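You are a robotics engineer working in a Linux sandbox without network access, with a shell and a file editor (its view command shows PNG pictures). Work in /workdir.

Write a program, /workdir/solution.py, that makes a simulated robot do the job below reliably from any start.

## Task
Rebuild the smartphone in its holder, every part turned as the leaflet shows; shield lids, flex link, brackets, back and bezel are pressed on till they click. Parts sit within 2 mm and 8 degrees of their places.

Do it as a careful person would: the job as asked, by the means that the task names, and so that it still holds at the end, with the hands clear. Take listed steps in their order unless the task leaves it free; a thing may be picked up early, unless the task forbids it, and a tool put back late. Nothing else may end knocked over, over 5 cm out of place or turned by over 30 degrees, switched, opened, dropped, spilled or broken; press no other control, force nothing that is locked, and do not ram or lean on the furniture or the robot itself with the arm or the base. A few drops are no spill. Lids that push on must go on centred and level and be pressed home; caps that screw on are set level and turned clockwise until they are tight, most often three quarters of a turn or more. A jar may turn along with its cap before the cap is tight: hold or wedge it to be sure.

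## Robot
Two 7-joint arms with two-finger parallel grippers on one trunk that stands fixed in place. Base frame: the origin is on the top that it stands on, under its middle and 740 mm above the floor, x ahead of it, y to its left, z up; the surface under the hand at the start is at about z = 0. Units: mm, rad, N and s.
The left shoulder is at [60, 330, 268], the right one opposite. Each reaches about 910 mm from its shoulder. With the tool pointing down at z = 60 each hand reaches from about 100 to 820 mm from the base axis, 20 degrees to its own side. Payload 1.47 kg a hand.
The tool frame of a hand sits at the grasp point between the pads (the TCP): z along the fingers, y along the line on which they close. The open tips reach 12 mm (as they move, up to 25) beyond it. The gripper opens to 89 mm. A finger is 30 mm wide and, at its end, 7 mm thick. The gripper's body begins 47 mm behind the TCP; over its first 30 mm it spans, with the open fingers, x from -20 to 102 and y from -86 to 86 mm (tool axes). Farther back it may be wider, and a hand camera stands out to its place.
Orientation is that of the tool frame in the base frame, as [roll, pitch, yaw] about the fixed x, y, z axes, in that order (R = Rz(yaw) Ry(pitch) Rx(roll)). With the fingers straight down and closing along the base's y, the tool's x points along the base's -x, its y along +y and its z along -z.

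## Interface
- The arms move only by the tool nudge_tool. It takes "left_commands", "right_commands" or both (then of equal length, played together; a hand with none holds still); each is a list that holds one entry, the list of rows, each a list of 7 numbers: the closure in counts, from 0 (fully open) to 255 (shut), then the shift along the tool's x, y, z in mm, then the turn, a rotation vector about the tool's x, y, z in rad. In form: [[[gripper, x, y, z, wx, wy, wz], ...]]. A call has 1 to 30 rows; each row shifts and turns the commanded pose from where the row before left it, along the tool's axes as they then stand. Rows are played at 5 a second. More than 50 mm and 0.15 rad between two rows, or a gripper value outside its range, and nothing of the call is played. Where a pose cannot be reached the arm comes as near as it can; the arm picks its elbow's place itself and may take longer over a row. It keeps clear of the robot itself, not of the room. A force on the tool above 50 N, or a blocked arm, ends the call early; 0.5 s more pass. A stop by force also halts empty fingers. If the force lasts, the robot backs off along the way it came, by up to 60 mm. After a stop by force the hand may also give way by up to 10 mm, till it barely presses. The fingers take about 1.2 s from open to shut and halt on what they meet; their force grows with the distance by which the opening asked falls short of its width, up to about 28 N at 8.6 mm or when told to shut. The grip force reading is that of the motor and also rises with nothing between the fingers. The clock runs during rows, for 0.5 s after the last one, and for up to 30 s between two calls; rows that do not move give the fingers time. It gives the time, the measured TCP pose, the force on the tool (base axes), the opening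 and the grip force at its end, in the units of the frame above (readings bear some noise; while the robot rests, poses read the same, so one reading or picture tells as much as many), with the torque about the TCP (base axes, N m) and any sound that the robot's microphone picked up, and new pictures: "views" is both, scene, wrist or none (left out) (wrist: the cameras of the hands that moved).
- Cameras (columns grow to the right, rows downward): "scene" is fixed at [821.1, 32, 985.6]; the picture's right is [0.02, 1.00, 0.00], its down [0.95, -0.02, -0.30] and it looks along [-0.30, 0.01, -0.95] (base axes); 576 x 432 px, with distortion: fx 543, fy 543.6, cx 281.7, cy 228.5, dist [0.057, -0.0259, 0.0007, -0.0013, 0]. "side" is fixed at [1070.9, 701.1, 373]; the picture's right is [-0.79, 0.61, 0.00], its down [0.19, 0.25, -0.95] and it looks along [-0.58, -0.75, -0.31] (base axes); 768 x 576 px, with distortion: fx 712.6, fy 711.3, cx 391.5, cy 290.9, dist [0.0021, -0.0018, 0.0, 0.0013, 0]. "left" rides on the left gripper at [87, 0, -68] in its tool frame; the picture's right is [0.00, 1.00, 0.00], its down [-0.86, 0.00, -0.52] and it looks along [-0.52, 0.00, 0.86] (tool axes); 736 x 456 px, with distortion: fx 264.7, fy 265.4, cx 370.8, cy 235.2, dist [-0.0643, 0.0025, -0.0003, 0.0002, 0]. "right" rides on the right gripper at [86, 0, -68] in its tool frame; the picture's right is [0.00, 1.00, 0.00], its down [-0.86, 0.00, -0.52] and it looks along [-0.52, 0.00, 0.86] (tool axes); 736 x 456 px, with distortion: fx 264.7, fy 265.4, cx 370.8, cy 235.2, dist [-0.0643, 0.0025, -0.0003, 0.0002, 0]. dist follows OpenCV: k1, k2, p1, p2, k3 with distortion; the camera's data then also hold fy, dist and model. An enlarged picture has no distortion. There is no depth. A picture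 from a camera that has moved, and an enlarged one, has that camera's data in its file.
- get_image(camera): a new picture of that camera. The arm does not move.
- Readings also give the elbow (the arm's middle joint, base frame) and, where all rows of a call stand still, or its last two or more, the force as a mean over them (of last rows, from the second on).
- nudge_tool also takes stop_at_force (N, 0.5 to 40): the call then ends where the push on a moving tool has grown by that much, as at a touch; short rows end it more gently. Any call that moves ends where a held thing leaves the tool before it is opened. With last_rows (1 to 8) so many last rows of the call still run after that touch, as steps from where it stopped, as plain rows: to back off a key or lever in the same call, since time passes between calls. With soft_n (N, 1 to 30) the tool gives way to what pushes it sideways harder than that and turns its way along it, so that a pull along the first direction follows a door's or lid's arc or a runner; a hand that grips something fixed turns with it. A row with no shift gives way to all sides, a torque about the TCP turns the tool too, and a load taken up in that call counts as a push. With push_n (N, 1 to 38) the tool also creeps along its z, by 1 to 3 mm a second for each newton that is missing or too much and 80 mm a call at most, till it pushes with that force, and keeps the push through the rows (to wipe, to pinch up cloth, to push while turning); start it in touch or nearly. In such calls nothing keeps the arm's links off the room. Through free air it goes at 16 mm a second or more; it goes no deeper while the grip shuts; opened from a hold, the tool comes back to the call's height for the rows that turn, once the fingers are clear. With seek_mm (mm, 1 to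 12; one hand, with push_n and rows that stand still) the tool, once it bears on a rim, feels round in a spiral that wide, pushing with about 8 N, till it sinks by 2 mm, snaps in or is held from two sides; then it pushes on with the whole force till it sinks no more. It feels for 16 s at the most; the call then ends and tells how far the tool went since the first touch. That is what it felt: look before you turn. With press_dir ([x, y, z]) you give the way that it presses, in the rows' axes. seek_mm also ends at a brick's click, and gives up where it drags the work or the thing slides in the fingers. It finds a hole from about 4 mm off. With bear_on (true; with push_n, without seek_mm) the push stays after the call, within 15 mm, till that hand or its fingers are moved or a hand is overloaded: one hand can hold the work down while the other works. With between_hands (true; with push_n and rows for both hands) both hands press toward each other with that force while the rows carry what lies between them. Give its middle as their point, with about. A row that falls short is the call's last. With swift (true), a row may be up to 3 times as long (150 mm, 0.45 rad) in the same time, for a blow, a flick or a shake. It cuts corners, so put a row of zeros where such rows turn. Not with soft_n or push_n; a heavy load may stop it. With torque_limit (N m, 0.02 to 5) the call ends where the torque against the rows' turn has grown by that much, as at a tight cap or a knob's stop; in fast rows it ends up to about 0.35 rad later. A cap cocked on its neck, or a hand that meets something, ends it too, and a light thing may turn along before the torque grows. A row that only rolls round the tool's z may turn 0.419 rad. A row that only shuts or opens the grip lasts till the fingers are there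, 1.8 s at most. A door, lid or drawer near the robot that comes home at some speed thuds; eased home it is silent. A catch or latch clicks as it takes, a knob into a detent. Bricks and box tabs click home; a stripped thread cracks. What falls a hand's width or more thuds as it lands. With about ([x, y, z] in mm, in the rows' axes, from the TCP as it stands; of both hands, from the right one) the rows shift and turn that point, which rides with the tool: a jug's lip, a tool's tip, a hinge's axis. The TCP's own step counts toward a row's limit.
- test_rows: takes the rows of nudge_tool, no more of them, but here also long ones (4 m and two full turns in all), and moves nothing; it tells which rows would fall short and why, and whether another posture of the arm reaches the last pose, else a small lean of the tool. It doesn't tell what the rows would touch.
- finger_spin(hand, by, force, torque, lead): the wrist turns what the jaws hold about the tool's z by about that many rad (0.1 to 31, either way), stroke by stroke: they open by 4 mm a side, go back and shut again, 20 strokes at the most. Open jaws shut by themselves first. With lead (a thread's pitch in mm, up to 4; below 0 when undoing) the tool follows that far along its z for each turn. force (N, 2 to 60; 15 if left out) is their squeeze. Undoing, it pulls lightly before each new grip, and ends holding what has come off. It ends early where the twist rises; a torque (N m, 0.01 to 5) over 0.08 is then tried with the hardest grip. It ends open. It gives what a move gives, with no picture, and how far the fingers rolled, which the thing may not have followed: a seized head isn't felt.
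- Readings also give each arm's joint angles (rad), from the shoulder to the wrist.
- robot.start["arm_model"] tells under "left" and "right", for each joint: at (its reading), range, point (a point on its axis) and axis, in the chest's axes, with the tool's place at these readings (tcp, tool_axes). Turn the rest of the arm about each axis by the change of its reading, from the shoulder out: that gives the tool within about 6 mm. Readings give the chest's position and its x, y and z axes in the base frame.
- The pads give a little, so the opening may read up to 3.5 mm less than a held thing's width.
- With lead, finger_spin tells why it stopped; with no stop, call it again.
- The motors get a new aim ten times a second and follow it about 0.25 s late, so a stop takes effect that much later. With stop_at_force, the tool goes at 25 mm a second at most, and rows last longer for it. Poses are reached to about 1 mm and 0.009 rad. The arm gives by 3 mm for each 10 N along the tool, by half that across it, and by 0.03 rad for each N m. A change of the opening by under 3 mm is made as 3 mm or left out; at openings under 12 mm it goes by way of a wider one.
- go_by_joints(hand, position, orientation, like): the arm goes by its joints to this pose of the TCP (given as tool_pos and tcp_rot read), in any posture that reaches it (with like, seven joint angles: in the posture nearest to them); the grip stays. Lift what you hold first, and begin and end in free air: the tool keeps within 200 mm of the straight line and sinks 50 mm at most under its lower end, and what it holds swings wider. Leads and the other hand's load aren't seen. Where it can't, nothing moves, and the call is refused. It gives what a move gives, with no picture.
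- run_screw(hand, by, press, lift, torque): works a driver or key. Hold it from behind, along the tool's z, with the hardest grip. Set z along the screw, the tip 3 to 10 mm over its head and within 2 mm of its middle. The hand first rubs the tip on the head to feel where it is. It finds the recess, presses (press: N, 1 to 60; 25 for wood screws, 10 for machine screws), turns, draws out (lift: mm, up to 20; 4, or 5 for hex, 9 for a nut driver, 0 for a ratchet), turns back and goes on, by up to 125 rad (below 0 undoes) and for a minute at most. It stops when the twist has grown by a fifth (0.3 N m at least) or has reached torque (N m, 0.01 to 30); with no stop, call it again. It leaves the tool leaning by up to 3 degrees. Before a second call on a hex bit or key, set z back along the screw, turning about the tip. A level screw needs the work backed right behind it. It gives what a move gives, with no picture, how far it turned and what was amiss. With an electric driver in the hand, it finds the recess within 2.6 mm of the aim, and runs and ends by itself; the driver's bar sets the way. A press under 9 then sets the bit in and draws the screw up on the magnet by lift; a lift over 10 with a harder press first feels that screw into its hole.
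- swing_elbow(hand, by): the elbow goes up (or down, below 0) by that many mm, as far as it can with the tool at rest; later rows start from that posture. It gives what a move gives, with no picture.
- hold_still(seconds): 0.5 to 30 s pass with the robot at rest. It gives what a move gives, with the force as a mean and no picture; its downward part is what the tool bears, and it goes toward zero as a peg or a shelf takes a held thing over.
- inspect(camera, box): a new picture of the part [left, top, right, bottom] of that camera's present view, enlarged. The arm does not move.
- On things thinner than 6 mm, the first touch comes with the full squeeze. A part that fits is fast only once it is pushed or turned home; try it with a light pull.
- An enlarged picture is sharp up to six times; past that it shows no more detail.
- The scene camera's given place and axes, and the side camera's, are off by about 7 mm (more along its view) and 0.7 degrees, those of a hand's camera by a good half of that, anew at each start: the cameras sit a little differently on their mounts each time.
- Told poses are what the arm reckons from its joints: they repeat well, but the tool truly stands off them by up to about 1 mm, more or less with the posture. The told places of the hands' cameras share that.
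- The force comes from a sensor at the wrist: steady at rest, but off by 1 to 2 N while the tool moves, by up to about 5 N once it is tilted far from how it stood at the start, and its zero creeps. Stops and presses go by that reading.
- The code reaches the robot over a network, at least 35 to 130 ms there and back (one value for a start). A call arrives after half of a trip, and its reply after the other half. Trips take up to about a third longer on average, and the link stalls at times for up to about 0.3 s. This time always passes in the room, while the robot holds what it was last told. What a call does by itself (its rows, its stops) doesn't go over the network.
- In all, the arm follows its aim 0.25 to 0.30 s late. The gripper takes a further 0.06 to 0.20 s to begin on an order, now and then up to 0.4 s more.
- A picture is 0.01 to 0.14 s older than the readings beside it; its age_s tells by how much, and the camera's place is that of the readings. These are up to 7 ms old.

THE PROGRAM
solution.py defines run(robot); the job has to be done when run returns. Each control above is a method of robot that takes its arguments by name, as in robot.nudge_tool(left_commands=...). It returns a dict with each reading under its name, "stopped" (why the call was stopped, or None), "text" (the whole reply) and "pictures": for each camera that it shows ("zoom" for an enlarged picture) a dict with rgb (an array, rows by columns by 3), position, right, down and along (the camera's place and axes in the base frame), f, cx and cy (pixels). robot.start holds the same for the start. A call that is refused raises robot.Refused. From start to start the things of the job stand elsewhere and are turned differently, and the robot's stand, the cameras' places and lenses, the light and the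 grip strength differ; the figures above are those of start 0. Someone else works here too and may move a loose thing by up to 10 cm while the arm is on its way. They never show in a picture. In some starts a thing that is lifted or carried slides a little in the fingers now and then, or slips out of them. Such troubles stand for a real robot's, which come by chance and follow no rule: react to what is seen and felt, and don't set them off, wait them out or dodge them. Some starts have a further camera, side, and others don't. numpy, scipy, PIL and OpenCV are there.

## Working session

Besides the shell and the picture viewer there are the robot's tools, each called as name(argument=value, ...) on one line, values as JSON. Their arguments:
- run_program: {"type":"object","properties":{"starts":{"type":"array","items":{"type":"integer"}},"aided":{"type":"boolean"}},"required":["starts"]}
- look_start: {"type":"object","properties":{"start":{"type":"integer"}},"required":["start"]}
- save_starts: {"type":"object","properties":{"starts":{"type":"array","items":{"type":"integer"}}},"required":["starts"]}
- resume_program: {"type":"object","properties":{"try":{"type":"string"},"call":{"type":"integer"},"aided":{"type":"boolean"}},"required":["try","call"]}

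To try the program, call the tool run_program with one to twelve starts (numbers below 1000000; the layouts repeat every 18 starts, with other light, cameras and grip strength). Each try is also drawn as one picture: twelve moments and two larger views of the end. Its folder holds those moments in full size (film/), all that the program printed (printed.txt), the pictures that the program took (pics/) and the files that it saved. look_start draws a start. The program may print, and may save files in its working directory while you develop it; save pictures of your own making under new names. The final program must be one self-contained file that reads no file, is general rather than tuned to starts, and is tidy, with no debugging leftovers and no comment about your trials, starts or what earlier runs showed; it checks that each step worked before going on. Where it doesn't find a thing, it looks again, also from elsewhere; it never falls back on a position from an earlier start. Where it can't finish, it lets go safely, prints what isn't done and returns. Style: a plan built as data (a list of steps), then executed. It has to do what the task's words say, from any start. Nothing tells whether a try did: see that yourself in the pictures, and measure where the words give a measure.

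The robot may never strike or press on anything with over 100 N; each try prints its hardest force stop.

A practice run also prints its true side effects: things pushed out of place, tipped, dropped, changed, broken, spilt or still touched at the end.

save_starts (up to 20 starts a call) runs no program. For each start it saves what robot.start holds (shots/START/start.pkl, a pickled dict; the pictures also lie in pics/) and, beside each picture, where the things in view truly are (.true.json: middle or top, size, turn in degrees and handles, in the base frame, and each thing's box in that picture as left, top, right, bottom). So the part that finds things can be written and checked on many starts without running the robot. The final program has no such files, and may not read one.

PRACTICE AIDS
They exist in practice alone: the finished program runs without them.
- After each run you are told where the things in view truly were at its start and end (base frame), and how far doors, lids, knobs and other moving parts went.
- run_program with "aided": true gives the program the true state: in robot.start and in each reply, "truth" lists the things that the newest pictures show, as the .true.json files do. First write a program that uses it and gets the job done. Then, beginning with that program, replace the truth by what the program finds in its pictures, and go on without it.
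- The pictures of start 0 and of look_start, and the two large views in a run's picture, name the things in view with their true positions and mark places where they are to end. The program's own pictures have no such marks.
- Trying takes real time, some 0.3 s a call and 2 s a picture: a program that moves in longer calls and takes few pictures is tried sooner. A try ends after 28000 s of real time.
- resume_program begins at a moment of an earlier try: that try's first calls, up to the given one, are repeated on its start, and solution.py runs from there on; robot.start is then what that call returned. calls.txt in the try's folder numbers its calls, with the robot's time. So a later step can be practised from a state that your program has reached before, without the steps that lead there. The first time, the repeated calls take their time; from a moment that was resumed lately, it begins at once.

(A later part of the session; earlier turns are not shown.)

```bash
cd /workdir && cat src/i_job.py
```

```text
# ---------------------------------------------------------------- fitting a part

ATTEMPTS = 24
HARDEST_PRESS = 40.0
GIVE, SIDE_GIVE, SAG = 0.3, 0.15, 0.025      # mm for each N: the arm along and across the tool, and the holder
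TIPPING, LANE = (1.25, 1.42, 1.6), 28.0


class Fitter:
    """Brings one part from wherever it lies into its seat."""

    def __init__(self, bench, stock, part):
        self.bench, self.stock, self.part = bench, stock, part
        self.held, self.failed, self.depth = None, [], part.depth
        self.moves = self.shoves = self.balks = self.doubts = self.pushes = self.presses = self.upsets = 0

    @property
    def arm(self):
        return self.bench.arm

    @property
    def stuck(self):
        """Whether the part has to come off the holder, so that what lies under it can be checked."""
        return self.upsets >= 3

    def run(self):
        """Tells whether the part is home; if not, it lies clear of the holder."""
        bench, stock, part = self.bench, self.stock, self.part
        trouble, wary = "it would not lie flat", 0
        for arm in bench.arms:
            arm.heard = False
        for _ in range(ATTEMPTS):
            try:
                if wary:
                    self.let_go()
                log('==', part.name, snap(self))  # DEV
                found = stock.seek(part, wary)
                if not found:
                    trouble = "it was not found"
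                    break
                if self.stuck and not bench.on_holder(found[0].middle):
                    return False
                if self.advance(*found):
                    self.upsets += 1
                    self.settle()
                    stock.forget(part)
                    bench.seated.append(part)
                    return True
                wary = 0
            except Setback as setback:
                trouble, wary = setback, wary + 1
                log('SETBACK', setback)  # DEV
        raise Setback(trouble)

    def advance(self, sighting, views):
        """Do what brings the part a step further; tells whether it should now be at its seat."""
        part, pose = self.part, self.on_frame(sighting, views)
        offset = part.offset(pose)
        if offset < 1.0 + 0.3 * part.clicks and self.doubts < 2:
            self.doubts += 1
            return True
        near = offset < 8 or (offset < 16 and pose.tilt < 0.5 and len(self.failed) > 1)
        if near and self.pushes < 4 and (self.failed or not (part.tall or self.stuck)):
            self.push_home(pose)
            return True
        if offset >= 8 and part.clicks and self.bench.on_holder(sighting.middle, -10):
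            self.upsets += 3
        choice = self.choose(sighting, views[0])
        if isinstance(choice, Stroke):
            self.shove(sighting, choice)
            return False
        self.take(sighting, choice)
        if not choice.seat:
            self.set_aside(choice.tips)
            return False
        self.put_in(choice)
        return True

    def on_frame(self, sighting, views):
        """The part's pose in the frame's axes; if it lies on the frame, it is measured against that anew."""
        bench, shape = self.bench, self.part.shape
        if bench.on_holder(sighting.middle, -20):
            views = [bench.tied(view, shape.blocks(sighting.pose)) for view in views]
            if all(views):
                pose, _ = fit(views, shape, bench.frame.inv @ sighting.pose, (1, 1, 1, 0.1, 0.1, 0.1), blocks=bench.built())
                sighting.pose = bench.frame @ pose
                log('  on frame', fmt(Pose(self.part.seat).inv @ pose), round(_, 2))  # DEV
        return bench.frame.inv @ sighting.pose

    def let_go(self):
        """After a setback: set down what the hand still holds, and get clear."""
        arm = self.arm
        if arm.holding:
            self.set_aside()
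        else:
            arm.grip(min(FULL_WIDTH, arm.width + 4))
            arm.go(raised(arm.aim))

    def choose(self, sighting, view):
        """Pick the arm, and a grasp for the seat if the part lies well, else one for a bare place or a shove."""
        bench, part, pose = self.bench, self.part, sighting.pose
        around = Surroundings(sighting, view, self.stock, self.failed)
        grasps = rough_grasps(part, self.depth, pose, around.bearing)
        options = [bench.easiest((around.rate(g, pose), [pose @ g.tool], g) for g in grasps)]
        if options[0][0] > 4.5:
            options.append(bench.easiest(
                (cost + 2.5 + self.shoves, [s.start, s.start.moved(s.way)], s) for cost, s in around.strokes()))
        if pose.tilt < 0.07 and not self.stuck:
            grasps = [*seat_grasps(part, self.depth, bench.built(), bench.tippy)]
            detour = min(g.cost for g in grasps) + 1.0 + 2 * self.moves + 3 * part.large
            options.append(bench.easiest(
                (around.rate(g, pose) - detour, [pose @ g.tool, bench.frame @ g.seat @ g.tool], g) for g in grasps))
        cost, arm, choice = min(options, key=lambda option: option[0])
        if cost > HOPELESS + 4 * (len(self.failed) + self.balks):
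            self.balks += 1
            log(' hopeless', [round(float(o[0]), 2) for o in options])  # DEV
            raise Setback("the fingers cannot get at it")
        log(' choose', arm.side, 'costs', [round(float(o[0]), 2) for o in options], *((round(choice.cost, 2), 'w', choice.width, 'tool', fmt(choice.tool), 'seat', bool(choice.seat), 'lift', round(choice.lift, 2), round(choice.floor, 2), 'tips', choice.tips) if isinstance(choice, Grasp) else ('DRAG' if choice.leans else 'SHOVE', fmt(choice.start), choice.way)))  # DEV
        keep('clutter', view, part=part.name, P=pose, G=pose @ choice.tool if isinstance(choice, Grasp) else choice.start, w=getattr(choice, 'width', 0), chart=np.packbits(around.clutter > 0), n=around.clutter.shape)  # DEV
        bench.use(arm)
        return choice

    def note_failure(self, soles, why):
        self.failed.append(soles)
        raise Setback(why)

    def hover(self, tool, width, least):
        """The tool pose, raised by least or till the fingers clear the holder."""
        room = headroom(tool(finger_soles(width, PICK_GAP)), self.bench.built(self.bench.frame), 3)
        return tool.moved(max(least, 4 - room) * Z)

    def shove(self, sighting, stroke):
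        """Move the part away from what keeps the fingers off it."""
        arm, way = self.arm, stroke.way
        self.shoves += 1
        arm.set_opening(0)
        arm.travel(self.hover(stroke.start, 0, 22), stroke.start)
        wanted = stroke.start.p[2] - tip_length(0)
        if arm.feel(arm.tip_height - wanted + 6 * stroke.leans, stride=1):
            if arm.tip_height > wanted + 1.5 + stroke.leans:
                self.note_failure(arm.pose(finger_soles(0)), "the fingers met something")
            if not stroke.leans:
                arm.rise(1)
        low = arm.aim
        if not arm.go(low.moved(way), stride=2, stop_at_force=4):
            self.shoves += 2
        log('  shoved', arm.pose.p - low.p, round(arm.tip_height - wanted, 2), arm.read('force'), arm.reply['stopped'])  # DEV
        slack = unit(way) * (not stroke.leans)
        self.stock.expect(self.part, sighting.pose.moved(arm.aim.p - low.p - 2.5 * slack))
        back = arm.aim.moved(-3 * slack)
        arm.go(back, raised(back))

    def refit(self, sighting, within):
        """Look again at the part, which should be at the sighting's height and within that far of it."""
        bench, shape, pose = self.bench, self.part.shape, sighting.pose
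        view = self.arm.look_at(shape, pose)
        blocks = bench.built(bench.frame) if bench.on_holder(pose.p, 30) else []
        starts = pose, search_near(view, shape, pose, within, max(0.4, shape.radius / 60))[1]
        seen, score = max((fit([view], shape, start, (1, 1, 0.02, 0.003, 0.003, 0.05), blocks=blocks) for start in starts),
                          key=lambda item: item[1] - 0.02 * apart(item[0].p, pose.p))
        keep('refit', view, part=self.part.name, P=seen)  # DEV
        log('  refit', seen.p - pose.p, round(score, 2))  # DEV
        if score * colour_score([view], shape, seen, blocks) ** 0.7 < min(0.35, 0.45 * sighting.score):
            raise Setback("it is no longer there")
        sighting.pose = seen

    def reach_round(self, sighting, grasp):
        """Bring the open fingers down beside the part, and correct the sighting's height by touch."""
        arm, bench, shape = self.arm, self.bench, self.part.shape
        arm.set_opening(min(FULL_WIDTH, grasp.width + grasp.gap))
        tool = sighting.pose @ grasp.tool
        bottom, top = np.sort(shape.bounds(sighting.pose).corners()[:, 2])[[0, -1]]
        arm.travel(self.hover(tool, grasp.width, max(20, top - lowest(tool) + 15)), tool)
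        self.refit(sighting, 5)
        pose, tool = sighting.pose, sighting.pose @ grasp.tool
        arm.go(self.hover(tool, grasp.width, top + 8 - lowest(tool)))
        if bottom > bench.mat + 18 or (0.07 < pose.tilt < 3.07 and (self.part.large or bench.on_holder(pose.p, 5))):
            arm.feel(arm.tip_height - tip_level(tool, arm.width), stride=1)
        else:
            stand = STAND_HEIGHT * (abs(bottom - STAND_HEIGHT - bench.mat) < 2)
            touched = arm.feel(arm.tip_height - bottom + stand + 2)
            error = min((arm.tip_height + height - bottom for height in (0, stand)), key=abs)
            if touched and -3 < error < (1.3 if grasp.seat else 0):
                sighting.pose = pose.moved(error * Z)
            log('  touch', touched, round(error, 2), arm.read('force'))  # DEV
        wanted = tip_level(sighting.pose @ grasp.tool, arm.width)
        ground = bench.mat + 1 if -2.5 < bottom - bench.mat < 1 else bottom
        if arm.tip_height > max(wanted + grasp.spare + min(0.6, 0.15 * len(self.failed)), ground + 1):
            log('  above wanted', round(arm.tip_height - wanted, 2))  # DEV
            self.note_failure(grasp.soles(arm.pose), "the fingers met something")
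        wanted = min(wanted - 0.1, tip_level(tool, arm.width) + 0.3)
        for step in range(3):
            if abs(wanted - arm.tip_height) < 0.5 or (not step and arm.tip_height > wanted):
                break
            arm.rise(np.round(wanted - arm.tip_height))
        log('  depth error', round(wanted - arm.tip_height, 2))  # DEV

    def draw_out(self, pose):
        """Pull the held part from under the rim of the tray that bears the frame."""
        points = self.bench.frame.inv(pose(self.part.solid))
        inset = np.array([TRAY.w, TRAY.h]) / 2 + 1.5 - np.abs(points[:, :2])
        under = (points[:, 2] < TRAY.z0 + 1) & np.all(inset > 0, axis=1)
        if under.any():
            k = inset[under].max(0).argmin()
            way = self.bench.frame.R[:, k] * np.sign(points[under, k].mean())
            self.arm.go(self.arm.aim.moved(inset[under, k].max() * way), stride=2, stop_at_force=5)

    def take(self, sighting, grasp):
        """Pick the part up, and note its pose in the tool's axes."""
        arm, part = self.arm, self.part
        self.stock.doubted.append(sighting.middle)
        self.reach_round(sighting, grasp)
        if grasp.seat:
            self.refit(sighting, 1.5)
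        self.held, soles = arm.pose.inv @ sighting.pose, grasp.soles(arm.pose)
        arm.grip(grasp.width - SQUEEZE)
        log('  shut', arm.width, arm.read('grip_force'), arm.read('force'))  # DEV
        if self.bench.on_holder(sighting.middle) and arm.width > grasp.width + grasp.gap - PICK_GAP + 1.5:
            arm.grip(grasp.width + grasp.gap)
            self.note_failure(soles, "the fingers caught something else")
        self.draw_out(sighting.pose)
        if not (arm.holding and arm.rise(10) and arm.holding):
            self.failed += [soles] * (self.depth > part.depth)
            self.depth = min(self.depth + 0.5, part.depth + 1)
            raise Setback("the fingers lost it")
        self.stock.take(sighting)
        self.failed, self.balks, self.doubts, self.pushes = [], 0, 0, 0
        if grasp.seat:
            if abs(arm.width - grasp.width) > 0.7:
                raise Setback("it sits askew in the fingers")
            grip = Pose((grasp.body.x, grasp.body.y, 0))
            squared = turn(-wrap(self.held.yaw, np.pi / 2) * Z) @ self.held.R
            self.held = Pose((self.held @ grip).p * (1, 0, 1), squared) @ grip.inv
            self.sight_held(arm.look_at(part.shape, arm.pose @ self.held), first=True)

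    def sight_held(self, view, first=False):
        """Measure the held part's pose, or check it. To the camera, a sag looks much like a slide along the fingers."""
        shape, pose, reaches = self.part.shape, view.tool @ self.held, (14, 7, 3, 2, 1.5)
        seen, score = fit([view], shape, pose, (1, 1, 1 if self.part is BACK else 0.05, 0.02, 0.02, 0.02), reaches)
        changed = score < 0.3 or np.linalg.norm(seen.p - pose.p) > (1.0 if first else 0.6)
        log('  held', view.tool.R.T @ (seen.p - pose.p), np.degrees(rotvec_of(seen.R @ pose.R.T)), round(score, 2), self.arm.width)  # DEV
        if changed:
            sagged = (fit([view], shape, pose.moved(-sag * Z), (0.15, 0.15, 1, 0.03, 0.03, 0.02), reaches) for sag in (1, 2, 3))
            seen, score = max((*sagged, (seen, score - 0.05)), key=lambda item: item[1])
            log('  SLID', view.tool.R.T @ (seen.p - pose.p), np.degrees(rotvec_of(seen.R @ pose.R.T)), round(score, 2))  # DEV
        keep('held', view, part=self.part.name, P=seen)  # DEV
        if score < 0.3 or apart(seen.p, pose.p) > 2.5 or seen.tilt > pose.tilt + 0.1:
            raise Setback("it slid in the fingers")
        if first or changed:
            self.held = view.tool.inv @ seen

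    def carry(self, goal, low):
        """Travel with the part; if it falls on the way, it is expected near the hand."""
        arm = self.arm
        try:
            arm.travel(goal, low)
        finally:
            if not arm.holding:
                self.stock.expect_near(self.part, (arm.pose @ self.held).p)
        if not arm.holding:
            raise Setback("it slipped out of the fingers")

    def stance(self, yaw, pitch, place):
        """The tool pose in which the held part, or else the hand, touches down at a place."""
        shape, tool = self.part.shape, upright(0, 0, 0, yaw, -pitch)
        bottom = min(lowest(tool), shape.bounds(tool @ self.held).corners()[:, 2].min())
        return tool.moved((*(place - (tool @ self.held)(shape.middle))[:2], place[2] - bottom))

    def tumble(self, tool):
        """The way in which the held part has to be toppled to lie face up; zero unless it stands on edge."""
        up = (tool @ self.held).R[:, 2]
        return -unit(up * (1, 1, 0)) * (-0.7 < up[2] < 0.5)

    def resting_poses(self, tips):
        """The tool poses in which the held part may be set down, roughly the best first, each after its cost."""
        arm, stand, held = self.arm, self.stock.stands.get(self.part), upright(0, 0, 0, 0) @ self.held
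        if stand and not tips and held.tilt < 0.3 and abs(wrap(held.yaw, np.pi / 2)) < 0.05:
            for yaw in stand.yaw - held.yaw + np.pi * np.arange(2):
                yield -1, self.stance(yaw, 0, stand.p)
        for pitch in TIPPING if tips else (0,):
            trial = self.stance(0, pitch, 0 * Z)
            lane = LANE * self.tumble(trial).any()
            if pitch <= min(TIPPING) or (lane and lowest(trial) > 1):
                places = self.stock.bare_places(self.part, arm.pose.p, lane)
                for cost, place in places[:30] + places[30::10]:
                    for wrist in (0, 0.5, -0.5, 1, -1, 1.5, -1.5):
                        tool = self.stance(arm.outward(place) + wrist, pitch, np.array([*place[:2], self.bench.mat]))
                        way = LANE * self.tumble(tool)
                        brink = self.stock.astray(place + 2 * way) if lane else 0
                        yield cost + 4 * (max(TIPPING) - pitch) + 0.2 * brink, tool.moved(-way)

    def set_aside(self, tips=False):
        """Set the held part down on its stand or on a bare place of the mat, with the hand tipped over if need be.

        A part that is left on its edge is let go on the move, so that it tumbles onto its underside.
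        """
        arm, bench, part = self.arm, self.bench, self.part
        things = bench.built(bench.frame) + self.stock.blocks(part)
        things += [Block(Pose(place), np.full(3, 8)) for place, _ in self.stock.spots]
        best = np.inf, None
        for cost, tool in self.resting_poses(tips):
            if cost < best[0]:
                sweep = 3.5 * LANE * self.tumble(tool)
                hand = np.vstack([tool(HAND[:, :3]) + t * sweep for t in (0, 0.5, 1)])
                cost += max(0, 6 - min(np.min(thing.distance(hand) - np.tile(HAND[:, 3], 3)) for thing in things))
                if cost < best[0]:
                    cost += 2.5 * max(arm.strain(tool), arm.strain(tool.moved(sweep)) if sweep.any() else 0)
                    best = min(best, (cost, (tool, sweep)), key=lambda item: item[0])
        if not best[1]:
            raise Setback("there is no bare place for it")
        tool, sweep = best[1]
        log(' aside', round(best[0], 2), fmt(tool), sweep)  # DEV
        self.moves += 1
        self.carry(tool.moved(8 * Z), tool)
        touched = arm.feel(16)
        log('  down', touched, arm.pose.p - tool.p, arm.read('force'), arm.read('joint angles'))  # DEV
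        pose, opening = arm.pose @ self.held, min(FULL_WIDTH, arm.width + 6)
        if sweep.any():
            arm.rise(7)
            arm.play([arm.aim.moved(t * sweep / 4) for t in range(1, 5)], openings=(arm.opening, arm.opening, opening + 4))
            log('  swept', arm.reply['stopped'], arm.read('joint angles'), arm.read('force'))  # DEV
        arm.grip(opening)
        if tips or sweep.any():
            self.stock.expect_near(part, pose(part.shape.middle) + sweep / 2)
        else:
            self.stock.expect(part, pose)
        arm.go(raised(arm.aim))

    def sight_goal(self, grasp, check=False):
        """The seat's exact pose in a new picture, or None where the holder has gone."""
        arm, bench, part, base = self.arm, self.bench, self.part, self.part.base
        view = arm.look_at(part.shape, arm.pose @ self.held, 30)
        if check:
            self.sight_held(view)
        blocks = part.shape.blocks(arm.pose @ self.held)
        frame = bench.sight_frame(view, blocks)
        if frame and base:
            seen, score = fit([view], base.shape, frame @ Pose(base.seat), (0.3, 0.3, 0.02, 0.001, 0.001, 0.01),
                              (3, 2, 1.5), blocks + bench.built(frame, base))
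            log('     base', fmt((frame @ Pose(base.seat)).inv @ seen), round(score, 2))  # DEV
            frame = seen @ Pose(base.seat).inv if score > 0.5 else frame
        if frame and check: keep('seat', view, part=part.name, P=arm.pose @ self.held, F=frame)  # DEV
        return frame and frame @ grasp.seat

    def over_seat(self, grasp, hover):
        """Carry the part over its seat; gives the seat's exact pose."""
        arm, bench = self.arm, self.bench
        for _ in range(2):
            tool = bench.frame @ grasp.seat @ self.held.inv
            self.carry(tool.moved((hover + 5) * Z), tool)
            seat = self.sight_goal(grasp, check=True)
            if seat:
                return seat
            bench.use(bench.other)
            try:
                bench.find_holder()
            finally:
                bench.use(arm)
        raise Setback("the holder keeps moving")

    def steer(self, grasp, seat, hover, tolerance):
        """Bring the held part exactly over its seat, by sight for the last bit; gives the seat's pose."""
        arm, part = self.arm, self.part
        for step in range(12):
            goal = seat.moved(hover * Z)
            if part.misfit(arm.pose @ self.held, goal) < 0.6 and abs((arm.pose @ self.held).p[2] - goal.p[2]) < 1:
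                seat = self.sight_goal(grasp) or seat
                log('     resight', goal.inv(seat.moved(hover * Z).p))  # DEV
                goal = seat.moved(hover * Z)
            misfit = part.misfit(arm.pose @ self.held, goal)
            shift, rotvec = best_step(arm.pose, self.held, goal, part)
            log('     steer', round(misfit, 2), shift, np.round(rotvec / ANGLE_STEP), arm.read('joint angles') if misfit > 1 else '')  # DEV
            if not arm.holding or not shift[2] and (misfit < tolerance + 0.015 * step or not np.any([shift, rotvec])):
                break
            arm.play([arm.aim.moved(shift, rotvec)], still=2, stop_at_force=4)
        return seat

    def lower(self, steps):
        """Sink by single millimetres till something is met, and ease off it again; gives the part's lowest pose."""
        arm, free = self.arm, self.arm.read("force")[2]
        for _ in range(steps):
            if arm.holding and arm.read("force")[2] - free < 1.5:
                arm.rise(-1)
        pose = arm.pose @ self.held
        log('     force', round(arm.read("force")[2] - free, 1))  # DEV
        for _ in range(2):
            if arm.read("force")[2] - free > 0.8:
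                arm.rise(1)
        return pose

    def put_in(self, grasp):
        """Lower the part into its seat as far as the fingers allow, and let it go."""
        arm, part = self.arm, self.part
        clear = max(part.rim, grasp.lift)
        hover = grasp.floor if grasp.floor > clear else clear + 1.5
        seat = self.over_seat(grasp, hover)
        self.stock.expect(part, seat)
        for attempt in range(5):
            tolerance = 0.15 + 0.04 * attempt
            seat = self.steer(grasp, seat, hover, tolerance)
            log('  steered', fmt(seat.inv @ arm.pose @ self.held))  # DEV
            if part.misfit(arm.pose @ self.held, seat) > 0.6 and arm.holding:
                continue
            pose = self.lower(int(np.clip(hover - grasp.floor + 0.5, 0, 7)))
            log('     down', (seat.inv @ pose).p, round(part.misfit(pose, seat), 2), 'eased', (seat.inv @ arm.pose @ self.held).p)  # DEV
            if (seat.inv @ pose).p[2] < part.rim - 0.9 or not arm.holding:
                break
            seat = self.sight_goal(grasp) or seat
            log('     seen', (seat.inv @ arm.pose @ self.held).p, round(part.misfit(arm.pose @ self.held, seat), 2))  # DEV
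            if part.misfit(arm.pose @ self.held, seat) < tolerance + 0.15 or attempt == 4:
                break
            arm.rise(1)
        arm.grip(grasp.width + RELEASE_GAP)
        arm.rise(25)

    def check(self):
        """See that the part is at its seat; gives how far off it is."""
        offset = self.bench.sight_seat(self.bench.examine(self.part), self.part)
        if offset > 2.6:
            raise Setback("it is not at its seat")
        return offset

    def push_home(self, pose):
        """Push a part that lies on the rim of its seat from the side, till it drops in."""
        arm, bench, part = self.arm, self.bench, self.part
        self.pushes += 1
        self.stock.expect(part, bench.frame @ Pose(part.seat))
        strokes = sorted(strokes_on(part, pose, bench.built()), key=lambda stroke: -stroke[0])[:12]
        merit, start, end = max(strokes, key=lambda stroke: stroke[0] - 0.3 * arm.strain(bench.frame @ stroke[1]))
        arm.set_opening(0)
        arm.travel((bench.frame @ start).moved(12 * Z), bench.frame @ start)
        frame = bench.sight_frame(arm.look_at(FRAME, bench.frame), part.shape.blocks(bench.frame @ pose))
        if not frame:
            raise Setback("the holder has moved")
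        start, end = frame @ start, frame @ end
        drop = np.floor(arm.tip_height - start.p[2] + tip_length(0))
        log('  push', fmt(Pose(part.seat).inv @ pose), round(merit, 2), fmt(frame.inv @ start), round(arm.tip_height - drop - frame.p[2], 2))  # DEV
        if arm.feel(drop, stride=1):
            raise Setback("the fingers met something")
        low, ahead, free = arm.aim, unit(end.p - start.p), arm.read("force")
        for _ in range(20):
            if (arm.pose.p - end.p) @ ahead > 0.2 * self.pushes or np.linalg.norm(arm.read("force") - free) > 6:
                break
            arm.go(arm.aim.moved(ahead), still=2)
            log('  pushed', round((arm.pose.p - end.p) @ ahead, 2), arm.read('force') - free, arm.reply['stopped'])  # DEV
        arm.go(low, low.moved(28 * Z), still=0)

    def press(self, spot):
        """Press with the shut fingers, ever harder if the part is to click; gives its height over its seat.

        The arm bends sideways under the load, so each step also gives way to the sideways force.
        """
        arm, part, frame = self.arm, self.part, self.bench.frame
        top = np.add(part.seat, (*spot, part.top))
        options = sorted(presses_on(top, self.bench.built()), key=lambda option: -option[1])[:8]
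        tool = frame @ max(options, key=lambda option: option[1] - 0.3 * arm.strain(frame @ option[0]))[0]
        arm.set_opening(0)
        arm.travel(tool.moved(7 * Z), tool)
        free = arm.read("force")
        arm.feel(10, stride=1)
        start, highest = arm.aim, 1.95 + 0.2 * self.presses if part.clicks else 2.8
        self.presses += 1
        for steps_left in range(14 if part.clicks else 1, -1, -1):
            force = arm.read("force") - free
            height = frame.inv((*arm.pose.p[:2], arm.tip_height))[2] - top[2] + SAG * force[2]
            step = min(2.0, GIVE * ((HARDEST_PRESS if part.clicks else 7) - force[2]))
            if start is arm.aim: log('     touch', round(height, 2), force)  # DEV
            if arm.heard or height > highest + 0.6 * (arm.aim is not start) or step < 0.5 or not steps_left:
                break
            arm.play([arm.aim.moved((*(1.5 * SIDE_GIVE * force[:2]), -step))], still=2)
        log('     press', round(height, 2), force, arm.heard, arm.reply['stopped'] or '')  # DEV
        arm.go(start, start.moved(25 * Z), still=0)
        return height

    def settle(self):
        """Make sure that the part is home: by its click if it has one, else by sight."""
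        offset = self.check()
        if self.part.clicks:
            heights = [self.press(spot) for spot in self.part.spots if not self.arm.heard]
            home = self.arm.heard or (self.doubts and max(heights) < 0.35)
        else:
            if 1.0 < offset < 1.9:
                self.press((0, 0))
                offset = self.check()
            home = offset < 1.0 + 0.3 * self.doubts
        if not home:
            raise Setback("it did not go home")
```

```bash
cd /workdir && cat src/c_parts.py src/j_plan.py src/d_0kin.py
```

```text
# ---------------------------------------------------------------- the phone, as the leaflet shows it
# Places are in the frame's axes: x to the right, y to the top end, z up from the frame's face.

POCKET_DEPTH, PLAY, BOARD_TOP, GUIDE_HEIGHT = 2.2, 0.25, 3.4, 2.1
FRAME_HEIGHT, STAND_HEIGHT, MAT_THICKNESS = 26.0, 9.0, 4.2
SIGNS = (-1, 1)


@dataclass(eq=False)
class Part:
    """A part and how it goes in."""
    name: str
    shape: Shape
    seat: tuple
    turns: int = 2                  # ways round that look alike
    clicks: bool = False
    tippy: bool = False             # a finger that meets it may flip it out of its seat
    tall: bool = False              # it can be taken again from the rim of its seat
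    depth: float = 3.5              # how far the finger tips reach down its sides
    rim: float = POCKET_DEPTH       # height of the walls that guide it
    sides: tuple = (0, 1, 2, 3)     # quarter turns of the hand in which it may be taken
    spots: tuple = ((0, 0),)        # where it is pressed
    bodies: list = None             # what the fingers may take
    base: "Part" = None             # the loose part that bears its guides
    top: float = None               # height at which it is pressed
    foot: tuple = None              # what goes between the walls

    def __post_init__(self):
        self.bodies = self.bodies or self.shape.boxes[:1]
        self.foot = self.foot or (self.bodies[0].w, self.bodies[0].h)
        self.top = self.top or self.shape.size[2]

    def seats(self):
        return [flat(*self.seat, 2 * np.pi * k / self.turns) for k in range(self.turns)]

    @property
    def large(self):
        return self.shape.radius > 20

    @cached_property
    def solid(self):
        """Points on those of its edges that the fingers may squeeze."""
        shape = self.shape
        points = (shape.point + shape.bevel[:, None] * (shape.face_a + shape.face_b))[~shape.is_mark]
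        gaps = np.min([body.placed(Pose()).distance(points) for body in self.bodies], axis=0)
        return points[gaps < (3 if len(self.bodies) == 1 else 0.01)]

    def corners(self):
        return np.array([(i * self.foot[0] / 2, j * self.foot[1] / 2, 0) for i in SIGNS for j in SIGNS])

    def misfit(self, pose, goal):
        """The largest sideways error of a corner of its foot."""
        return np.abs(goal.inv(pose(self.corners())) - self.corners())[:, :2].max()

    def offset(self, pose):
        """How far a corner of its foot is from its place, given its pose in the frame's axes; height counts less."""
        errors = (seat.inv(pose(self.corners())) - self.corners() for seat in self.seats())
        return min(np.abs(error * (1, 1, 0.65)).max() for error in errors)


def guide(x, y, w, h, z, height=GUIDE_HEIGHT, colour=None):
    return Box(x, y, w, h, z, z + height, colour, outline=False)


def corner_guides(x, y, w, h, z, height=GUIDE_HEIGHT, colour=None):
    return [piece for i in SIGNS for j in SIGNS for piece in (
        guide(x + i * (w / 2 + 1), y + j * (h / 2 - 0.6), 1.4, 4.4, z, height, colour),
        guide(x + i * (w / 2 - 0.6), y + j * (h / 2 + 1), 4.4, 1.4, z, height, colour))]


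def socket(y):
    return [Mark(0, y, 10.05, 2.6, BOARD_TOP + 0.1, "gold"),
            *(guide(i * 6.5, y, 1.4, 7, BOARD_TOP, colour="black") for i in SIGNS)]


def module(name, x, y, w, h, height, colour, *marks):
    shape = Shape(Box(0, 0, w, h, 0, height, colour, bevel=0.85), *marks)
    return Part(name, shape, (x, y, -POCKET_DEPTH), turns=4 if w == h else 2, tippy=True, tall=True)


def lens(diameter):
    return [Box(0, 0, 0.8 * diameter, 0.8 * diameter, 5.2, 6.75, outline=False),
            Mark(0, 0, diameter, None, 6.75, "black", proud=1.55), Mark(0, 0, 0.48 * diameter, None, 6.8, "blue")]


def board(name, x, y, w, h, rim, colour, *pieces):
    shape = Shape(Box(0, 0, w + 2 * rim, h + 2 * rim, POCKET_DEPTH, BOARD_TOP, colour, bevel=0.3, corner=1.3),
                  Box(0, 0, w, h, 0, POCKET_DEPTH, outline=False), *pieces,
                  Mark(0, 0, w - 0.4, h - 0.4, 0.2, "silver", facing=-1))
    return Part(name, shape, (x, y, -POCKET_DEPTH), turns=1, depth=3.0, sides=(1, 3), foot=(w, h))


def lid(name, x, w, h, colour):
    shape = Shape(Box(0, 0, w, h, 0, 3, colour, bevel=0.6),
                  *(Mark(i * (w / 2 - 3), j * (h / 2 - 3), 1.2, None, 3.05) for i in SIGNS for j in SIGNS))
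    return Part(name, shape, (x, 39, BOARD_TOP - POCKET_DEPTH), clicks=True, depth=3.1, base=MAIN_BOARD)


def bracket(name, y, h, colour):
    shape = Shape(Box(0, 0, 59.4, h, 4.4, 5.4, colour, bevel=0.2),
                  *(Box(i * 28.7, 0, 2, h, 0, 4.4, colour, bevel=0.2) for i in SIGNS))
    return Part(name, shape, (0, y, 0), clicks=True, tall=True, depth=3.9, sides=(1, 3),
                bodies=[Box(0, 0, 59.4, h, 0, 5.4)])


EARPIECE = module("earpiece", 20.5, 59, 12, 9, 5, "white", Mark(0, 0, 8.05, 5.05, 5.1, "black"))
FRONT_CAMERA = module("front camera", 8, 59, 8, 10, 6, "black", Mark(0, 0, 5.05, 6.05, 6.1, "copper"))
WIDE_CAMERA = module("wide camera", -4.5, 59, 12, 12, 5.2, "gold", *lens(8.5))
MAIN_CAMERA = module("main camera", -20, 59, 14, 14, 5.2, "silver", *lens(10.6))
CHARGING_BOARD = board("charging board", 0, -57, 20, 14, 1, "blue", *socket(4),
                       Box(0, -5.5, 8.9, 6.9, BOARD_TOP, 6, "silver", bevel=0.9))
JACK = module("headphone jack", 19, -57, 9, 16, 5.7, "blue", Mark(0, 0, 3.05, 12.05, 5.8, "gold"))
RINGER = module("ringer", -20, -57, 13, 16, 5.7, "black", Mark(0, 0, 9.05, 11.05, 5.8, "silver"))
VIBRATOR = module("vibration unit", 23, -35, 10, 13, 5, "silver", Mark(0, 0, 10, 3.05, 5.1, "red", "+y-y"))
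ANTENNA = module("antenna", 23, -14.5, 8, 20, 5, "purple", Mark(0, 0, 2.05, 16.05, 5.1, "gold"))
FINGERPRINT = module("fingerprint sensor", 23, 6, 11, 11, 5.4, "gold", Mark(0, 0, 8, None, 5.5, "black"))
MAIN_BOARD = board("main board", 0, 34, 50, 26, 2, "green", *socket(-10.5),
                   Mark(-13, 5, 14.05, 9.05, BOARD_TOP + 0.1, "black"),
                   Mark(14, 5, 9.05, 7.05, BOARD_TOP + 0.1, "black"),
                   *corner_guides(-13, 5, 20, 13, BOARD_TOP, colour="gold"),
                   *corner_guides(14, 5, 15, 11, BOARD_TOP, colour="gold"))
BATTERY = Part("battery", Shape(Box(0, 0, 42, 60, 0, 5, "black", bevel=0.8), Mark(0, 26.5, 42, 7, 5.1, "gold", "-y")),
               (-6, -15, -1.8), turns=1, rim=1.8)
PLUGS = [Box(0, i * 38.25, 11, 7, 0, 3, "black", bevel=0.4) for i in SIGNS]
FLEX = Part("flex link", Shape(*PLUGS, *(Mark(0, plug.y, 9.05, 5.05, 3.1, "silver") for plug in PLUGS),
                               Box(0, 0, 9, 69.5, 2.6, 2.9, "copper")),
            (0, -14.75, BOARD_TOP - POCKET_DEPTH), clicks=True, depth=3.3, sides=(1, 3),
            spots=((0, 0), (0, 38.25), (0, -38.25)), bodies=PLUGS, foot=(11, 83.5))
SMALL_LID = lid("small shield lid", 14, 15, 11, "copper")
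LARGE_LID = lid("large shield lid", -13, 20, 13, "silver")
BLACK_BRACKET = bracket("black bracket", -54, 13.7, "black")
SILVER_BRACKET = bracket("silver bracket", 23.8, 8.6, "silver")
BACK = Part("back", Shape(Box(0, 0, 64, 140, 0, 6.7, "teal", bevel=0.5, corner=2.5),
                          Mark(-20, 59, 11, None, 6.75, "black"), Mark(-4.5, 59, 8.9, None, 6.75, "black"),
                          Mark(23, 6, 9, None, 6.75), *corner_guides(-12.25, 59, 33, 17, 6.7, 1.4), trust=0.1),
            (0, 0, 0), turns=1, clicks=True, tall=True, depth=5, top=6.7)
BEZEL = Part("bezel", Shape(Box(0, 0, 33, 17, 0, 2.6, "black", bevel=0.5, corner=3),
                            *(Mark(i * 7.75, 0, d, None, z) for i in SIGNS for d, z in ((11.1, 2.6), (7.8, 3.0)))),
             (-12.25, 59, 6.7), clicks=True, depth=3.1, rim=1.4)

LEAFLET = [
    (EARPIECE, FRONT_CAMERA, WIDE_CAMERA, MAIN_CAMERA),
    (CHARGING_BOARD, JACK, RINGER),
    (VIBRATOR, ANTENNA, FINGERPRINT),
    (MAIN_BOARD,),
    (BATTERY,),
    (SMALL_LID, LARGE_LID, FLEX),
    (BLACK_BRACKET, SILVER_BRACKET),
    (BACK,),
    (BEZEL,),
]
PARTS = [part for panel in LEAFLET for part in panel]

TRAY = Box(0, 0, 68, 144, -7, -1.5, outline=False)
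FRAME = Shape(
    Box(0, 0, 64, 140, -6, 0, outline=False),
    TRAY,
    Box(0, 0, 110, 190, -26, -14, bevel=0.85, corner=6),
    *(Box(0, i * 76, 39, 12, -14, -1, outline=False) for i in SIGNS),
    Box(0, -91, 16, 18, -14, 2, outline=False),
    *(guide(i * 30, y, 1.4, 4, 0) for i in SIGNS for y in (48, -43)),
    *(guide(i * 12, j * 68, 3.2, 1.4, 0) for i in SIGNS for j in SIGNS),
    *(Mark(*p.seat[:2], p.foot[0] + 2 * PLAY, p.foot[1] + 2 * PLAY, 0) for p in PARTS if not p.clicks),
    step=1.5)
HOLDER = Shape(*FRAME.pieces, Mark(0, 0, 68, 144, 0), step=2)

SHEET = Shape(Box(0, 0, 420, 297, 0, 0.1, outline=False), Mark(0, 0, 420, 297, 0), step=8)
SHEET_LEAN = Pose(10 * Z, turn(np.pi / 2 * Z) @ turn(1.035 * X)) @ Pose((0, 148.5, 0))


# ---------------------------------------------------------------- the plan

def make_plan(bench, stock):
    """The job as a list of steps: what each achieves, how often it is tried, and its action with the arguments."""
    def fit_part(part):
        for _ in range(3):
            if Fitter(bench, stock, part).run():
                return
            review()
        raise Setback("it does not go into its seat")

    def review():
        displaced = bench.displaced()
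        for part in displaced:
            bench.seated.remove(part)
            stock.expect(part, bench.frame @ Pose(part.seat))
        for part in displaced:
            fit_part(part)

    plan = [("find the leaflet", 1, bench.find_leaflet), ("find the holder", 2, bench.find_holder)]
    for arm in bench.arms:
        plan += [(f"gauge the {arm.side} camera", 3, bench.calibrate, arm.side),
                 (f"gauge the {arm.side} finger tips", 3, bench.gauge_tips)]
        plan += [("survey the table", 2, stock.survey, y) for y in STATIONS if y * arm.sign > 0]
    for panel in LEAFLET:
        plan += [(f"fit the {part.name}", 1, fit_part, part) for part in panel]
        if BACK not in panel and BEZEL not in panel:
            plan.append(("check the parts in the frame", 1, review))
    return plan


def carry_out(step):
    """Gives what went wrong at the last try, or None when the step is done."""
    _, tries, action, *arguments = step
    trouble = None
    for _ in range(tries):
        try:
            return action(*arguments)
        except Setback as setback:
            trouble = setback
            log('STEP SETBACK', setback)  # DEV
    return trouble


def withdraw(bench):
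    """Set down whatever a hand holds, and park both."""
    for arm in sorted(bench.arms, key=lambda each: each is not bench.arm):
        if arm.holding:
            arm.feel(arm.tip_height + 2)
            arm.grip(arm.width + 6)
        try:
            bench.park(arm)
        except Setback:
            arm.rise(100)


def run(robot):
    bench = Bench(robot)
    plan = make_plan(bench, Stock(bench))
    for number, step in enumerate(plan):
        trouble = carry_out(step)
        if trouble:
            print(f"Could not {step[0]}: {trouble}.")
            print("Not done:", "; ".join(dict.fromkeys(later[0] for later in plan[number:])))
            break
    else:
        print("The phone is rebuilt.")
    withdraw(bench)


# ---------------------------------------------------------------- an arm's joints
# Links are stood in for by balls (x, y, z, radius): the left upper arm from its shoulder, the hand from the TCP.

UPPER_ARM = np.array([(-8, -70, 0, 70), *((0, -45, z, 68) for z in range(0, 151, 25)),
                      *((0, 0, z, 55) for z in range(100, 301, 25))])
HAND = np.array([*((x, y, z, radius) for x, z, radius in ((0, -55, 22), (78, -72, 26)) for y in (-30, 0, 30)),
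                 (0, -20, -105, 40), (0, 20, -105, 40), (0, 0, -160, 48), (0, 0, -235, 60)])
WRIST_RADIUS = 65.0


class Chain:
    """The kinematics of one arm, from the robot's own description of it."""

    def __init__(self, start, side):
        model, chest = start["arm_model"][side], Pose(start["chest position"], np.transpose(start["chest axes"]))
        self.points, self.axes = chest(model["point"]), unit(np.array(model["axis"]) @ chest.R.T)
        self.at, self.limits = np.array(model["at"]), np.array(model["range"])
        self.rest = chest @ Pose(model["tcp"], Rotation.from_matrix(np.transpose(model["tool_axes"])).as_matrix())
        self.shoulder, self.sign = self.points[1], np.sign(self.points[1][1])

    def shifts(self, joints):
        """How each link has moved from where the description has it."""
        turns = [turn(axis * angle) for axis, angle in zip(self.axes, joints - self.at)]
        return [*itertools.accumulate((Pose(p - R @ p, R) for p, R in zip(self.points, turns)), Pose.__matmul__)]

    def tool(self, joints):
        return self.shifts(joints)[-1] @ self.rest

    def balls(self, joints):
        """The middles and radii of the balls that stand in for the upper arm, the wrist and the hand."""
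        shifts = self.shifts(joints)
        upper = Pose(self.shoulder, turn(self.axes[0] * joints[0]) @ turn(joints[1] * Y) * (1, self.sign, 1))
        middles = upper(UPPER_ARM[:, :3]), shifts[4](self.points[5]), (shifts[-1] @ self.rest)(HAND[:, :3])
        return np.vstack(middles), np.r_[UPPER_ARM[:, 3], WRIST_RADIUS, HAND[:, 3]]

    def room(self, joints, obstacle):
        middles, radii = self.balls(joints)
        return np.min(obstacle.distance(middles) - radii)

    def under_wrist(self, joints):
        return self.shifts(joints)[4](self.points[5])[2] - WRIST_RADIUS

    def solve(self, tool, swivel):
        """The joint angles for a tool pose with the third joint at swivel, or None; at 0 the elbow is up."""
        dx, dy, _ = tool.p - self.shoulder
        bearing = np.arctan2(dy, dx)
        joints = np.array([-self.sign * bearing - 0.7 * swivel, 0.4, swivel, 1.8, 0, 0.9,
                           self.sign * wrap(heading(tool) - bearing - np.pi)])
        for _ in range(20):
            shifts = self.shifts(joints)
            now = shifts[-1] @ self.rest
            error = np.r_[tool.p - now.p, 300 * rotvec_of(tool.R @ now.R.T)]
            if np.abs(error).max() < 0.5:
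                joints = wrap(joints)
                spare = np.minimum(joints - self.limits[:, 0], self.limits[:, 1] - joints)
                return joints if spare.min() > 0.1 else None
            axes = np.array([s.R @ axis for s, axis in zip(shifts, self.axes)])
            levers = now.p - [s(point) for s, point in zip(shifts, self.points)]
            J = np.hstack([np.cross(axes, levers), 300 * axes]).T * (np.arange(7) != 2)
            step = np.linalg.solve(J.T @ J + 30 * np.eye(7), J.T @ error)
            joints = joints + step / max(1, np.abs(step).max() / 0.5)
        return None
```

```bash
cd /workdir && cat src/d_arm.py
```

```text
# ---------------------------------------------------------------- an arm and its hand

DOWN = np.diag([-1.0, 1.0, -1.0])
FULL_WIDTH, TIP_THICKNESS, PAD_CORNER, WRIST_LENGTH, REACH = 88.8, 5.7, 13.5, 247.0, 705.0
ANGLE_STEP = np.radians(0.5)
SWIVELS = (0, -0.3, -0.6, 0.3, -0.9, 0.6, -1.2)
SAFE_HEIGHT, SAFE_ROOM = 52.0, 18.0
HOPELESS = 15.0     # a move that costs this much would run into something
SOLES = np.array([(x, side, near + share * (far - near), share, up)
                  for half, near, far, up in ((16, 0, 7, 0), (8, 7, 13, 7.5), (16, 0, 7, 8), (16, 0, 7, 16))
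                  for side in SIGNS for x in np.linspace(-half, half, 21) for share in np.linspace(0, 1, 6 if up < 8 else 2)])


def tip_length(width):
    """How far the finger tips reach beyond the TCP; the fingers swing on 55 mm links."""
    return np.sqrt(55 ** 2 - (width / 2 - 8.94) ** 2) - 30.04


def tip_level(tool, width):
    """The height of the finger tips; where the hand is pitched, that of their lower corners."""
    return tool((0, 0, tip_length(width)))[2] - PAD_CORNER * max(0, abs(tool.R[2, 0]) - 0.02)


def upright(x, y, z, yaw, pitch=0.0):
    """A tool pose with the fingers down; at yaw 0 the camera is on the robot's side, and pitch lowers it."""
    return Pose((x, y, z), turn(yaw * Z) @ DOWN @ turn(-pitch * Y))


def heading(tool):
    return np.arctan2(-tool.R[0, 1], tool.R[1, 1])


def lowest(tool):
    """The height of the hand's lowest point."""
    return min(tool([(-16, 0, 25), (16, 0, 25)])[:, 2].min(), np.min(tool(HAND[:, :3])[:, 2] - HAND[:, 3]))


def raised(tool):
    """The pose, lifted where needed to clear everything on the table."""
    return tool.moved(max(0, SAFE_HEIGHT - lowest(tool)) * Z)


def finger_blocks(tool, width):
    tip = tip_length(width)
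    return [block(tool, (-x, s * (width / 2 + y0), tip - z0), (x, s * (width / 2 + y1), tip - z1))
            for s in SIGNS for x, y0, y1, z0, z1 in ((15, 0, 7, 0, 45), (8, 7, 13, 7.5, 45), (12, 0, 28, 40, 70))]


def finger_soles(width, spread_by=0.0):
    """Points on the lower faces of the fingers and their ribs (tool axes), swept as they open by spread_by."""
    x, side, y, share, up = SOLES.T
    return np.column_stack([x, side * (width / 2 + y + share * spread_by / 2), tip_length(width) - up])


def nearest_on(line, pose):
    """The pose on a chain of rows that is nearest to the given one."""
    between = [a.moved(t * (b.p - a.p), t * rotvec_of(b.R @ a.R.T))
               for a, b in zip(line, line[1:]) for t in np.linspace(0, 1, 41)]
    return min(between, key=lambda q: np.linalg.norm(q.p - pose.p) + 30 * np.linalg.norm(q.R - pose.R))


class Arm:
    """One arm: keeps the commanded pose, plans its moves, and takes pictures with the hand's camera."""

    def __init__(self, robot, side):
        self.robot, self.side, self.reply = robot, side, robot.start
        self.chain = Chain(robot.start, side)
        self.shoulder, self.sign = self.chain.shoulder, self.chain.sign
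        self.aim, self.closure, self.heard = self.pose, 0, False
        self.lens = robot.start["pictures"][side]
        axes = Rotation.from_matrix(np.column_stack([self.lens[k] for k in ("right", "down", "along")]))
        self.camera = self.pose.inv @ Pose(self.lens["position"], axes.as_matrix())
        self.zoom, self.tip_error = 1.0, 0.0
        self.leaflet = None

    def read(self, name):
        return np.array(self.reply[f"{self.side}_{name}"], float)

    @property
    def pose(self):
        return Pose(self.read("tool_pos"), Rotation.from_euler("xyz", self.read("tcp_rot")).as_matrix())

    @property
    def width(self):
        return float(self.read("width"))

    @property
    def opening(self):
        """The opening that the fingers were last told."""
        return FULL_WIDTH * (1 - self.closure / 255)

    @property
    def holding(self):
        return self.read("grip_force") > 6 and self.width > 2

    @property
    def tip_height(self):
        return tip_level(self.pose, self.width) - self.tip_error

    def outward(self, place):
        """The yaw at which the last joint is in the middle of its range, with the camera on the far side."""
        return np.arctan2(*(place - self.shoulder)[1::-1]) + np.pi

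    def stretch(self, tool):
        """By how many mm a tool pose lies beyond the arm's reach."""
        return np.linalg.norm(tool((0, 0, -WRIST_LENGTH)) - self.shoulder) - REACH

    def crowding(self, joints, tool=None):
        """A cost for coming near the leaflet; a tipped tool needs more room, as the elbow may then wander."""
        need = SAFE_ROOM * (2 if tool and tool.R[2, 2] > -0.6 else 1)
        lack = max(0, need - self.chain.room(joints, self.leaflet)) / 10 if self.leaflet else 0.0
        return lack ** 2 + lack ** 3

    def postures(self, tool):
        """The joint angles that reach a tool pose on the arm's own side of the table, each after its cost."""
        stretch, wrist = self.stretch(tool), tool((0, 0, -WRIST_LENGTH))
        own_side = tool.p[1] * self.sign > -220 and apart(wrist, self.shoulder * (1, -1, 1)) > 260
        for swivel in SWIVELS if stretch < 0 and own_side else ():
            joints = self.chain.solve(tool, swivel)
            if joints is not None and self.chain.under_wrist(joints) > SAFE_HEIGHT:
                yield (self.crowding(joints, tool) + 0.3 * abs(swivel) + max(0, abs(joints[6]) - 2.1) ** 2
                       + max(0, stretch + 60) / 100), joints

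    def strain(self, tool):
        """The cost of the best posture for a tool pose; it is infinite out of reach."""
        best = np.inf
        for cost, joints in self.postures(tool):
            best = min(best, cost)
            if not self.crowding(joints, tool):
                break
        return best

    def route(self, start, end):
        """The cost and the stops of a way between two postures that neither sags nor brushes the leaflet."""
        floor = min(SAFE_HEIGHT, *(lowest(self.chain.tool(q)) for q in (start, end))) - 4
        back, middle = np.array([0, -0.12, 0, 0, 0, 0.12, 0]), (start + end) / 2
        shoulder_first = np.r_[end[0], start[1:]]
        found = []
        for vias in ([], [middle + back], [middle + 2 * back], [middle + 3.5 * back],
                     [start + 3 * back, end + 3 * back], [shoulder_first + back]):
            stops = [start, *vias, end]
            line = [a + t * (b - a) for a, b in zip(stops, stops[1:]) for t in np.arange(1, 11) / 10]
            sag = max(0, floor - min(min(lowest(self.chain.tool(q)), self.chain.under_wrist(q)) for q in line))
            found.append((max(map(self.crowding, line)) + sag + 0.2 * len(vias), stops[1:]))
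            if found[-1][0] <= self.crowding(end) + 0.4:
                break
        return min(found, key=lambda item: item[0])

    def jump(self, goal, low):
        """Go by the joints to the goal, in a posture that also suits the pose low that is to follow."""
        start, ways = self.read("joint angles"), []
        for cost, joints in sorted(self.postures(low), key=lambda item: item[0]):
            end = self.chain.solve(goal, joints[2])
            if end is not None and (len(ways) < 2 or cost < min(way[0] for way in ways)):
                detour, stops = self.route(start, end)
                ways += [(cost + detour, stops)] * bool(detour < HOPELESS + self.crowding(start))
        for _, stops in sorted(ways, key=lambda way: way[0]):
            if _ > 1.5: log('   jump cost', round(_, 1), stops, goal.p)  # DEV
            try:
                for joints in stops:
                    tool = goal if joints is stops[-1] else self.chain.tool(joints)
                    self.note(self.robot.go_by_joints(
                        hand=self.side, position=tool.p.tolist(), like=joints.tolist(),
                        orientation=Rotation.from_matrix(tool.R).as_euler("xyz").tolist()))
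                    self.aim = self.pose if self.reply["stopped"] else tool
                    if self.reply["stopped"]:
                        return False
                if np.abs(self.read("joint angles") - joints).max() > 0.25: log('   posture off', self.read("joint angles"), joints)  # DEV
                return True
            except self.robot.Refused:
                log('   refused', sys.exc_info()[1], start, stops)  # DEV
                continue
        raise Setback(f"the {self.side} arm has no way there")

    def travel(self, goal, low=None):
        """Go up to a height that clears everything, across, and down to the goal."""
        start, end = raised(self.aim), raised(goal)
        if np.linalg.norm(end.p - start.p) < 45 and np.linalg.norm(end.R - start.R) < 0.3:
            arrived = self.go(start, end, goal, still=2)
        else:
            arrived = ((start.p[2] - self.aim.p[2] < 1 or self.go(start, still=0))
                       and self.jump(end, low or goal) and self.go(goal, still=2))
        if not arrived:
            raise Setback(f"the {self.side} arm was stopped: {self.reply['stopped']}")

    def note(self, reply):
        self.reply = reply
        self.heard |= "snap" in reply["text"]
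        odd(reply)  # DEV

    def play(self, poses=(), still=1, openings=(), **options):
        """Go through the poses, one row each, and rest; tells whether all rows were played.

        openings gives the fingers' opening for the first rows.
        """
        poses = [*poses] or [self.aim]
        poses += poses[-1:] * still
        for i in range(0, len(poses), 30):
            rows, line = [], [self.aim, *poses[i:i + 30]]
            for number, pose in enumerate(poses[i:i + 30], i):
                if number < len(openings):
                    self.set_opening(openings[number])
                step, self.aim = self.aim.inv @ pose, pose
                rows.append([self.closure, *step.p.tolist(), *rotvec_of(step.R).tolist()])
            self.note(self.robot.nudge_tool(**{f"{self.side}_commands": [rows]}, **options))
            if self.reply["stopped"]:
                self.aim = self.pose if "now the measured" in self.reply["text"] else nearest_on(line, self.pose)
                return False
        return True

    def go(self, *goals, stride=30.0, still=1, **options):
        """Go in straight lines through the goals."""
        poses = []
        for start, goal in zip((self.aim, *goals), goals):
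            shift, rotvec = goal.p - start.p, rotvec_of(goal.R @ start.R.T)
            count = np.ceil(max(np.linalg.norm(shift) / stride, np.linalg.norm(rotvec) / 0.14) - 1e-6)
            poses += [start.moved(t * shift, t * rotvec) for t in np.arange(1, count + 1) / max(count, 1)]
        return self.play(poses, still, **options)

    def rise(self, by):
        return self.go(self.aim.moved(by * Z), still=2)

    def feel(self, by, stride=2.0):
        """Go down till something is met, and stay in touch with it; tells whether anything was.

        The force reading wavers while the arm moves, so a touch only counts if it lasts at rest.
        """
        end, free = self.aim.moved(-by * Z), self.read("force")[2]
        for _ in range(6):
            if self.aim.p[2] < end.p[2] + 0.5 or self.go(end, stride=stride, still=0, stop_at_force=2.5):
                return False
            self.rise(-1)
            if self.read("force")[2] - free > 1.2:
                break
            log('     false touch', round(self.aim.p[2] - end.p[2], 1), round(self.read("force")[2] - free, 1))  # DEV
        return True

    def set_opening(self, width):
        """Takes effect with the next rows."""
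        self.closure = int(np.clip(round(255 * (1 - width / FULL_WIDTH)), 0, 255))

    def grip(self, width):
        """Move the fingers to an opening and let them come to rest."""
        self.set_opening(width)
        self.play(still=0)
        self.play(still=2)

    def viewpoint(self, target, yaw, distance, slant, pitch=0.0):
        """A tool pose within reach whose camera sees the target, slant rad ahead of straight down."""
        tool = upright(0, 0, 0, yaw, pitch)
        sight = turn(yaw * Z) @ (np.sin(slant), 0, -np.cos(slant))
        tool = raised(tool.moved(target - distance * sight - (tool @ self.camera).p))
        while self.stretch(tool) > -15:
            tool = tool.moved(5 * unit((self.shoulder - tool.p) * (1, 1, 0)))
        return tool

    def face(self, target, yaws, distance, slant, pitch=0.0, blocks=()):
        """Go to a viewpoint at the first of the yaws that comes easily and has none of the blocks in the way."""
        def cost(rank, tool):
            hidden = any(b.crossed(np.array([target - 5 * Z]), (tool @ self.camera).p)[0] for b in blocks)
            return self.strain(tool) + 0.25 * rank + 2 * hidden

        tools = (self.viewpoint(target, yaw, distance, slant, pitch) for yaw in yaws)
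        self.travel(min(enumerate(tools), key=lambda item: cost(*item))[1])

    def look(self, points, margin=10.0):
        """An enlarged picture of the room around the points."""
        q = (self.pose @ self.camera).inv(np.atleast_2d(points))
        pixels = (self.lens["cx"], self.lens["cy"]) + self.lens["f"] * q[:, :2] / np.maximum(q[:, 2:], 10)
        size = np.array(self.lens["rgb"].shape[1::-1])
        need = np.ptp(pixels, axis=0) + 2 * margin * self.lens["f"] / max(q[:, 2].min(), 10)
        half = size / 2 * np.clip(np.max(need / size), 1 / 6, 1)
        middle = np.clip((pixels.min(0) + pixels.max(0)) / 2, half, size - half)
        box = [int(round(v)) for v in (*(middle - half), *(middle + half))]
        picture = self.robot.inspect(camera=self.side, box=box)["pictures"]["zoom"]
        return View(picture, self.pose, self.camera, self.zoom, finger_blocks(self.pose, self.width))

    def look_at(self, shape, pose, margin=12.0):
        return self.look(shape.bounds(pose).corners(), margin)
```

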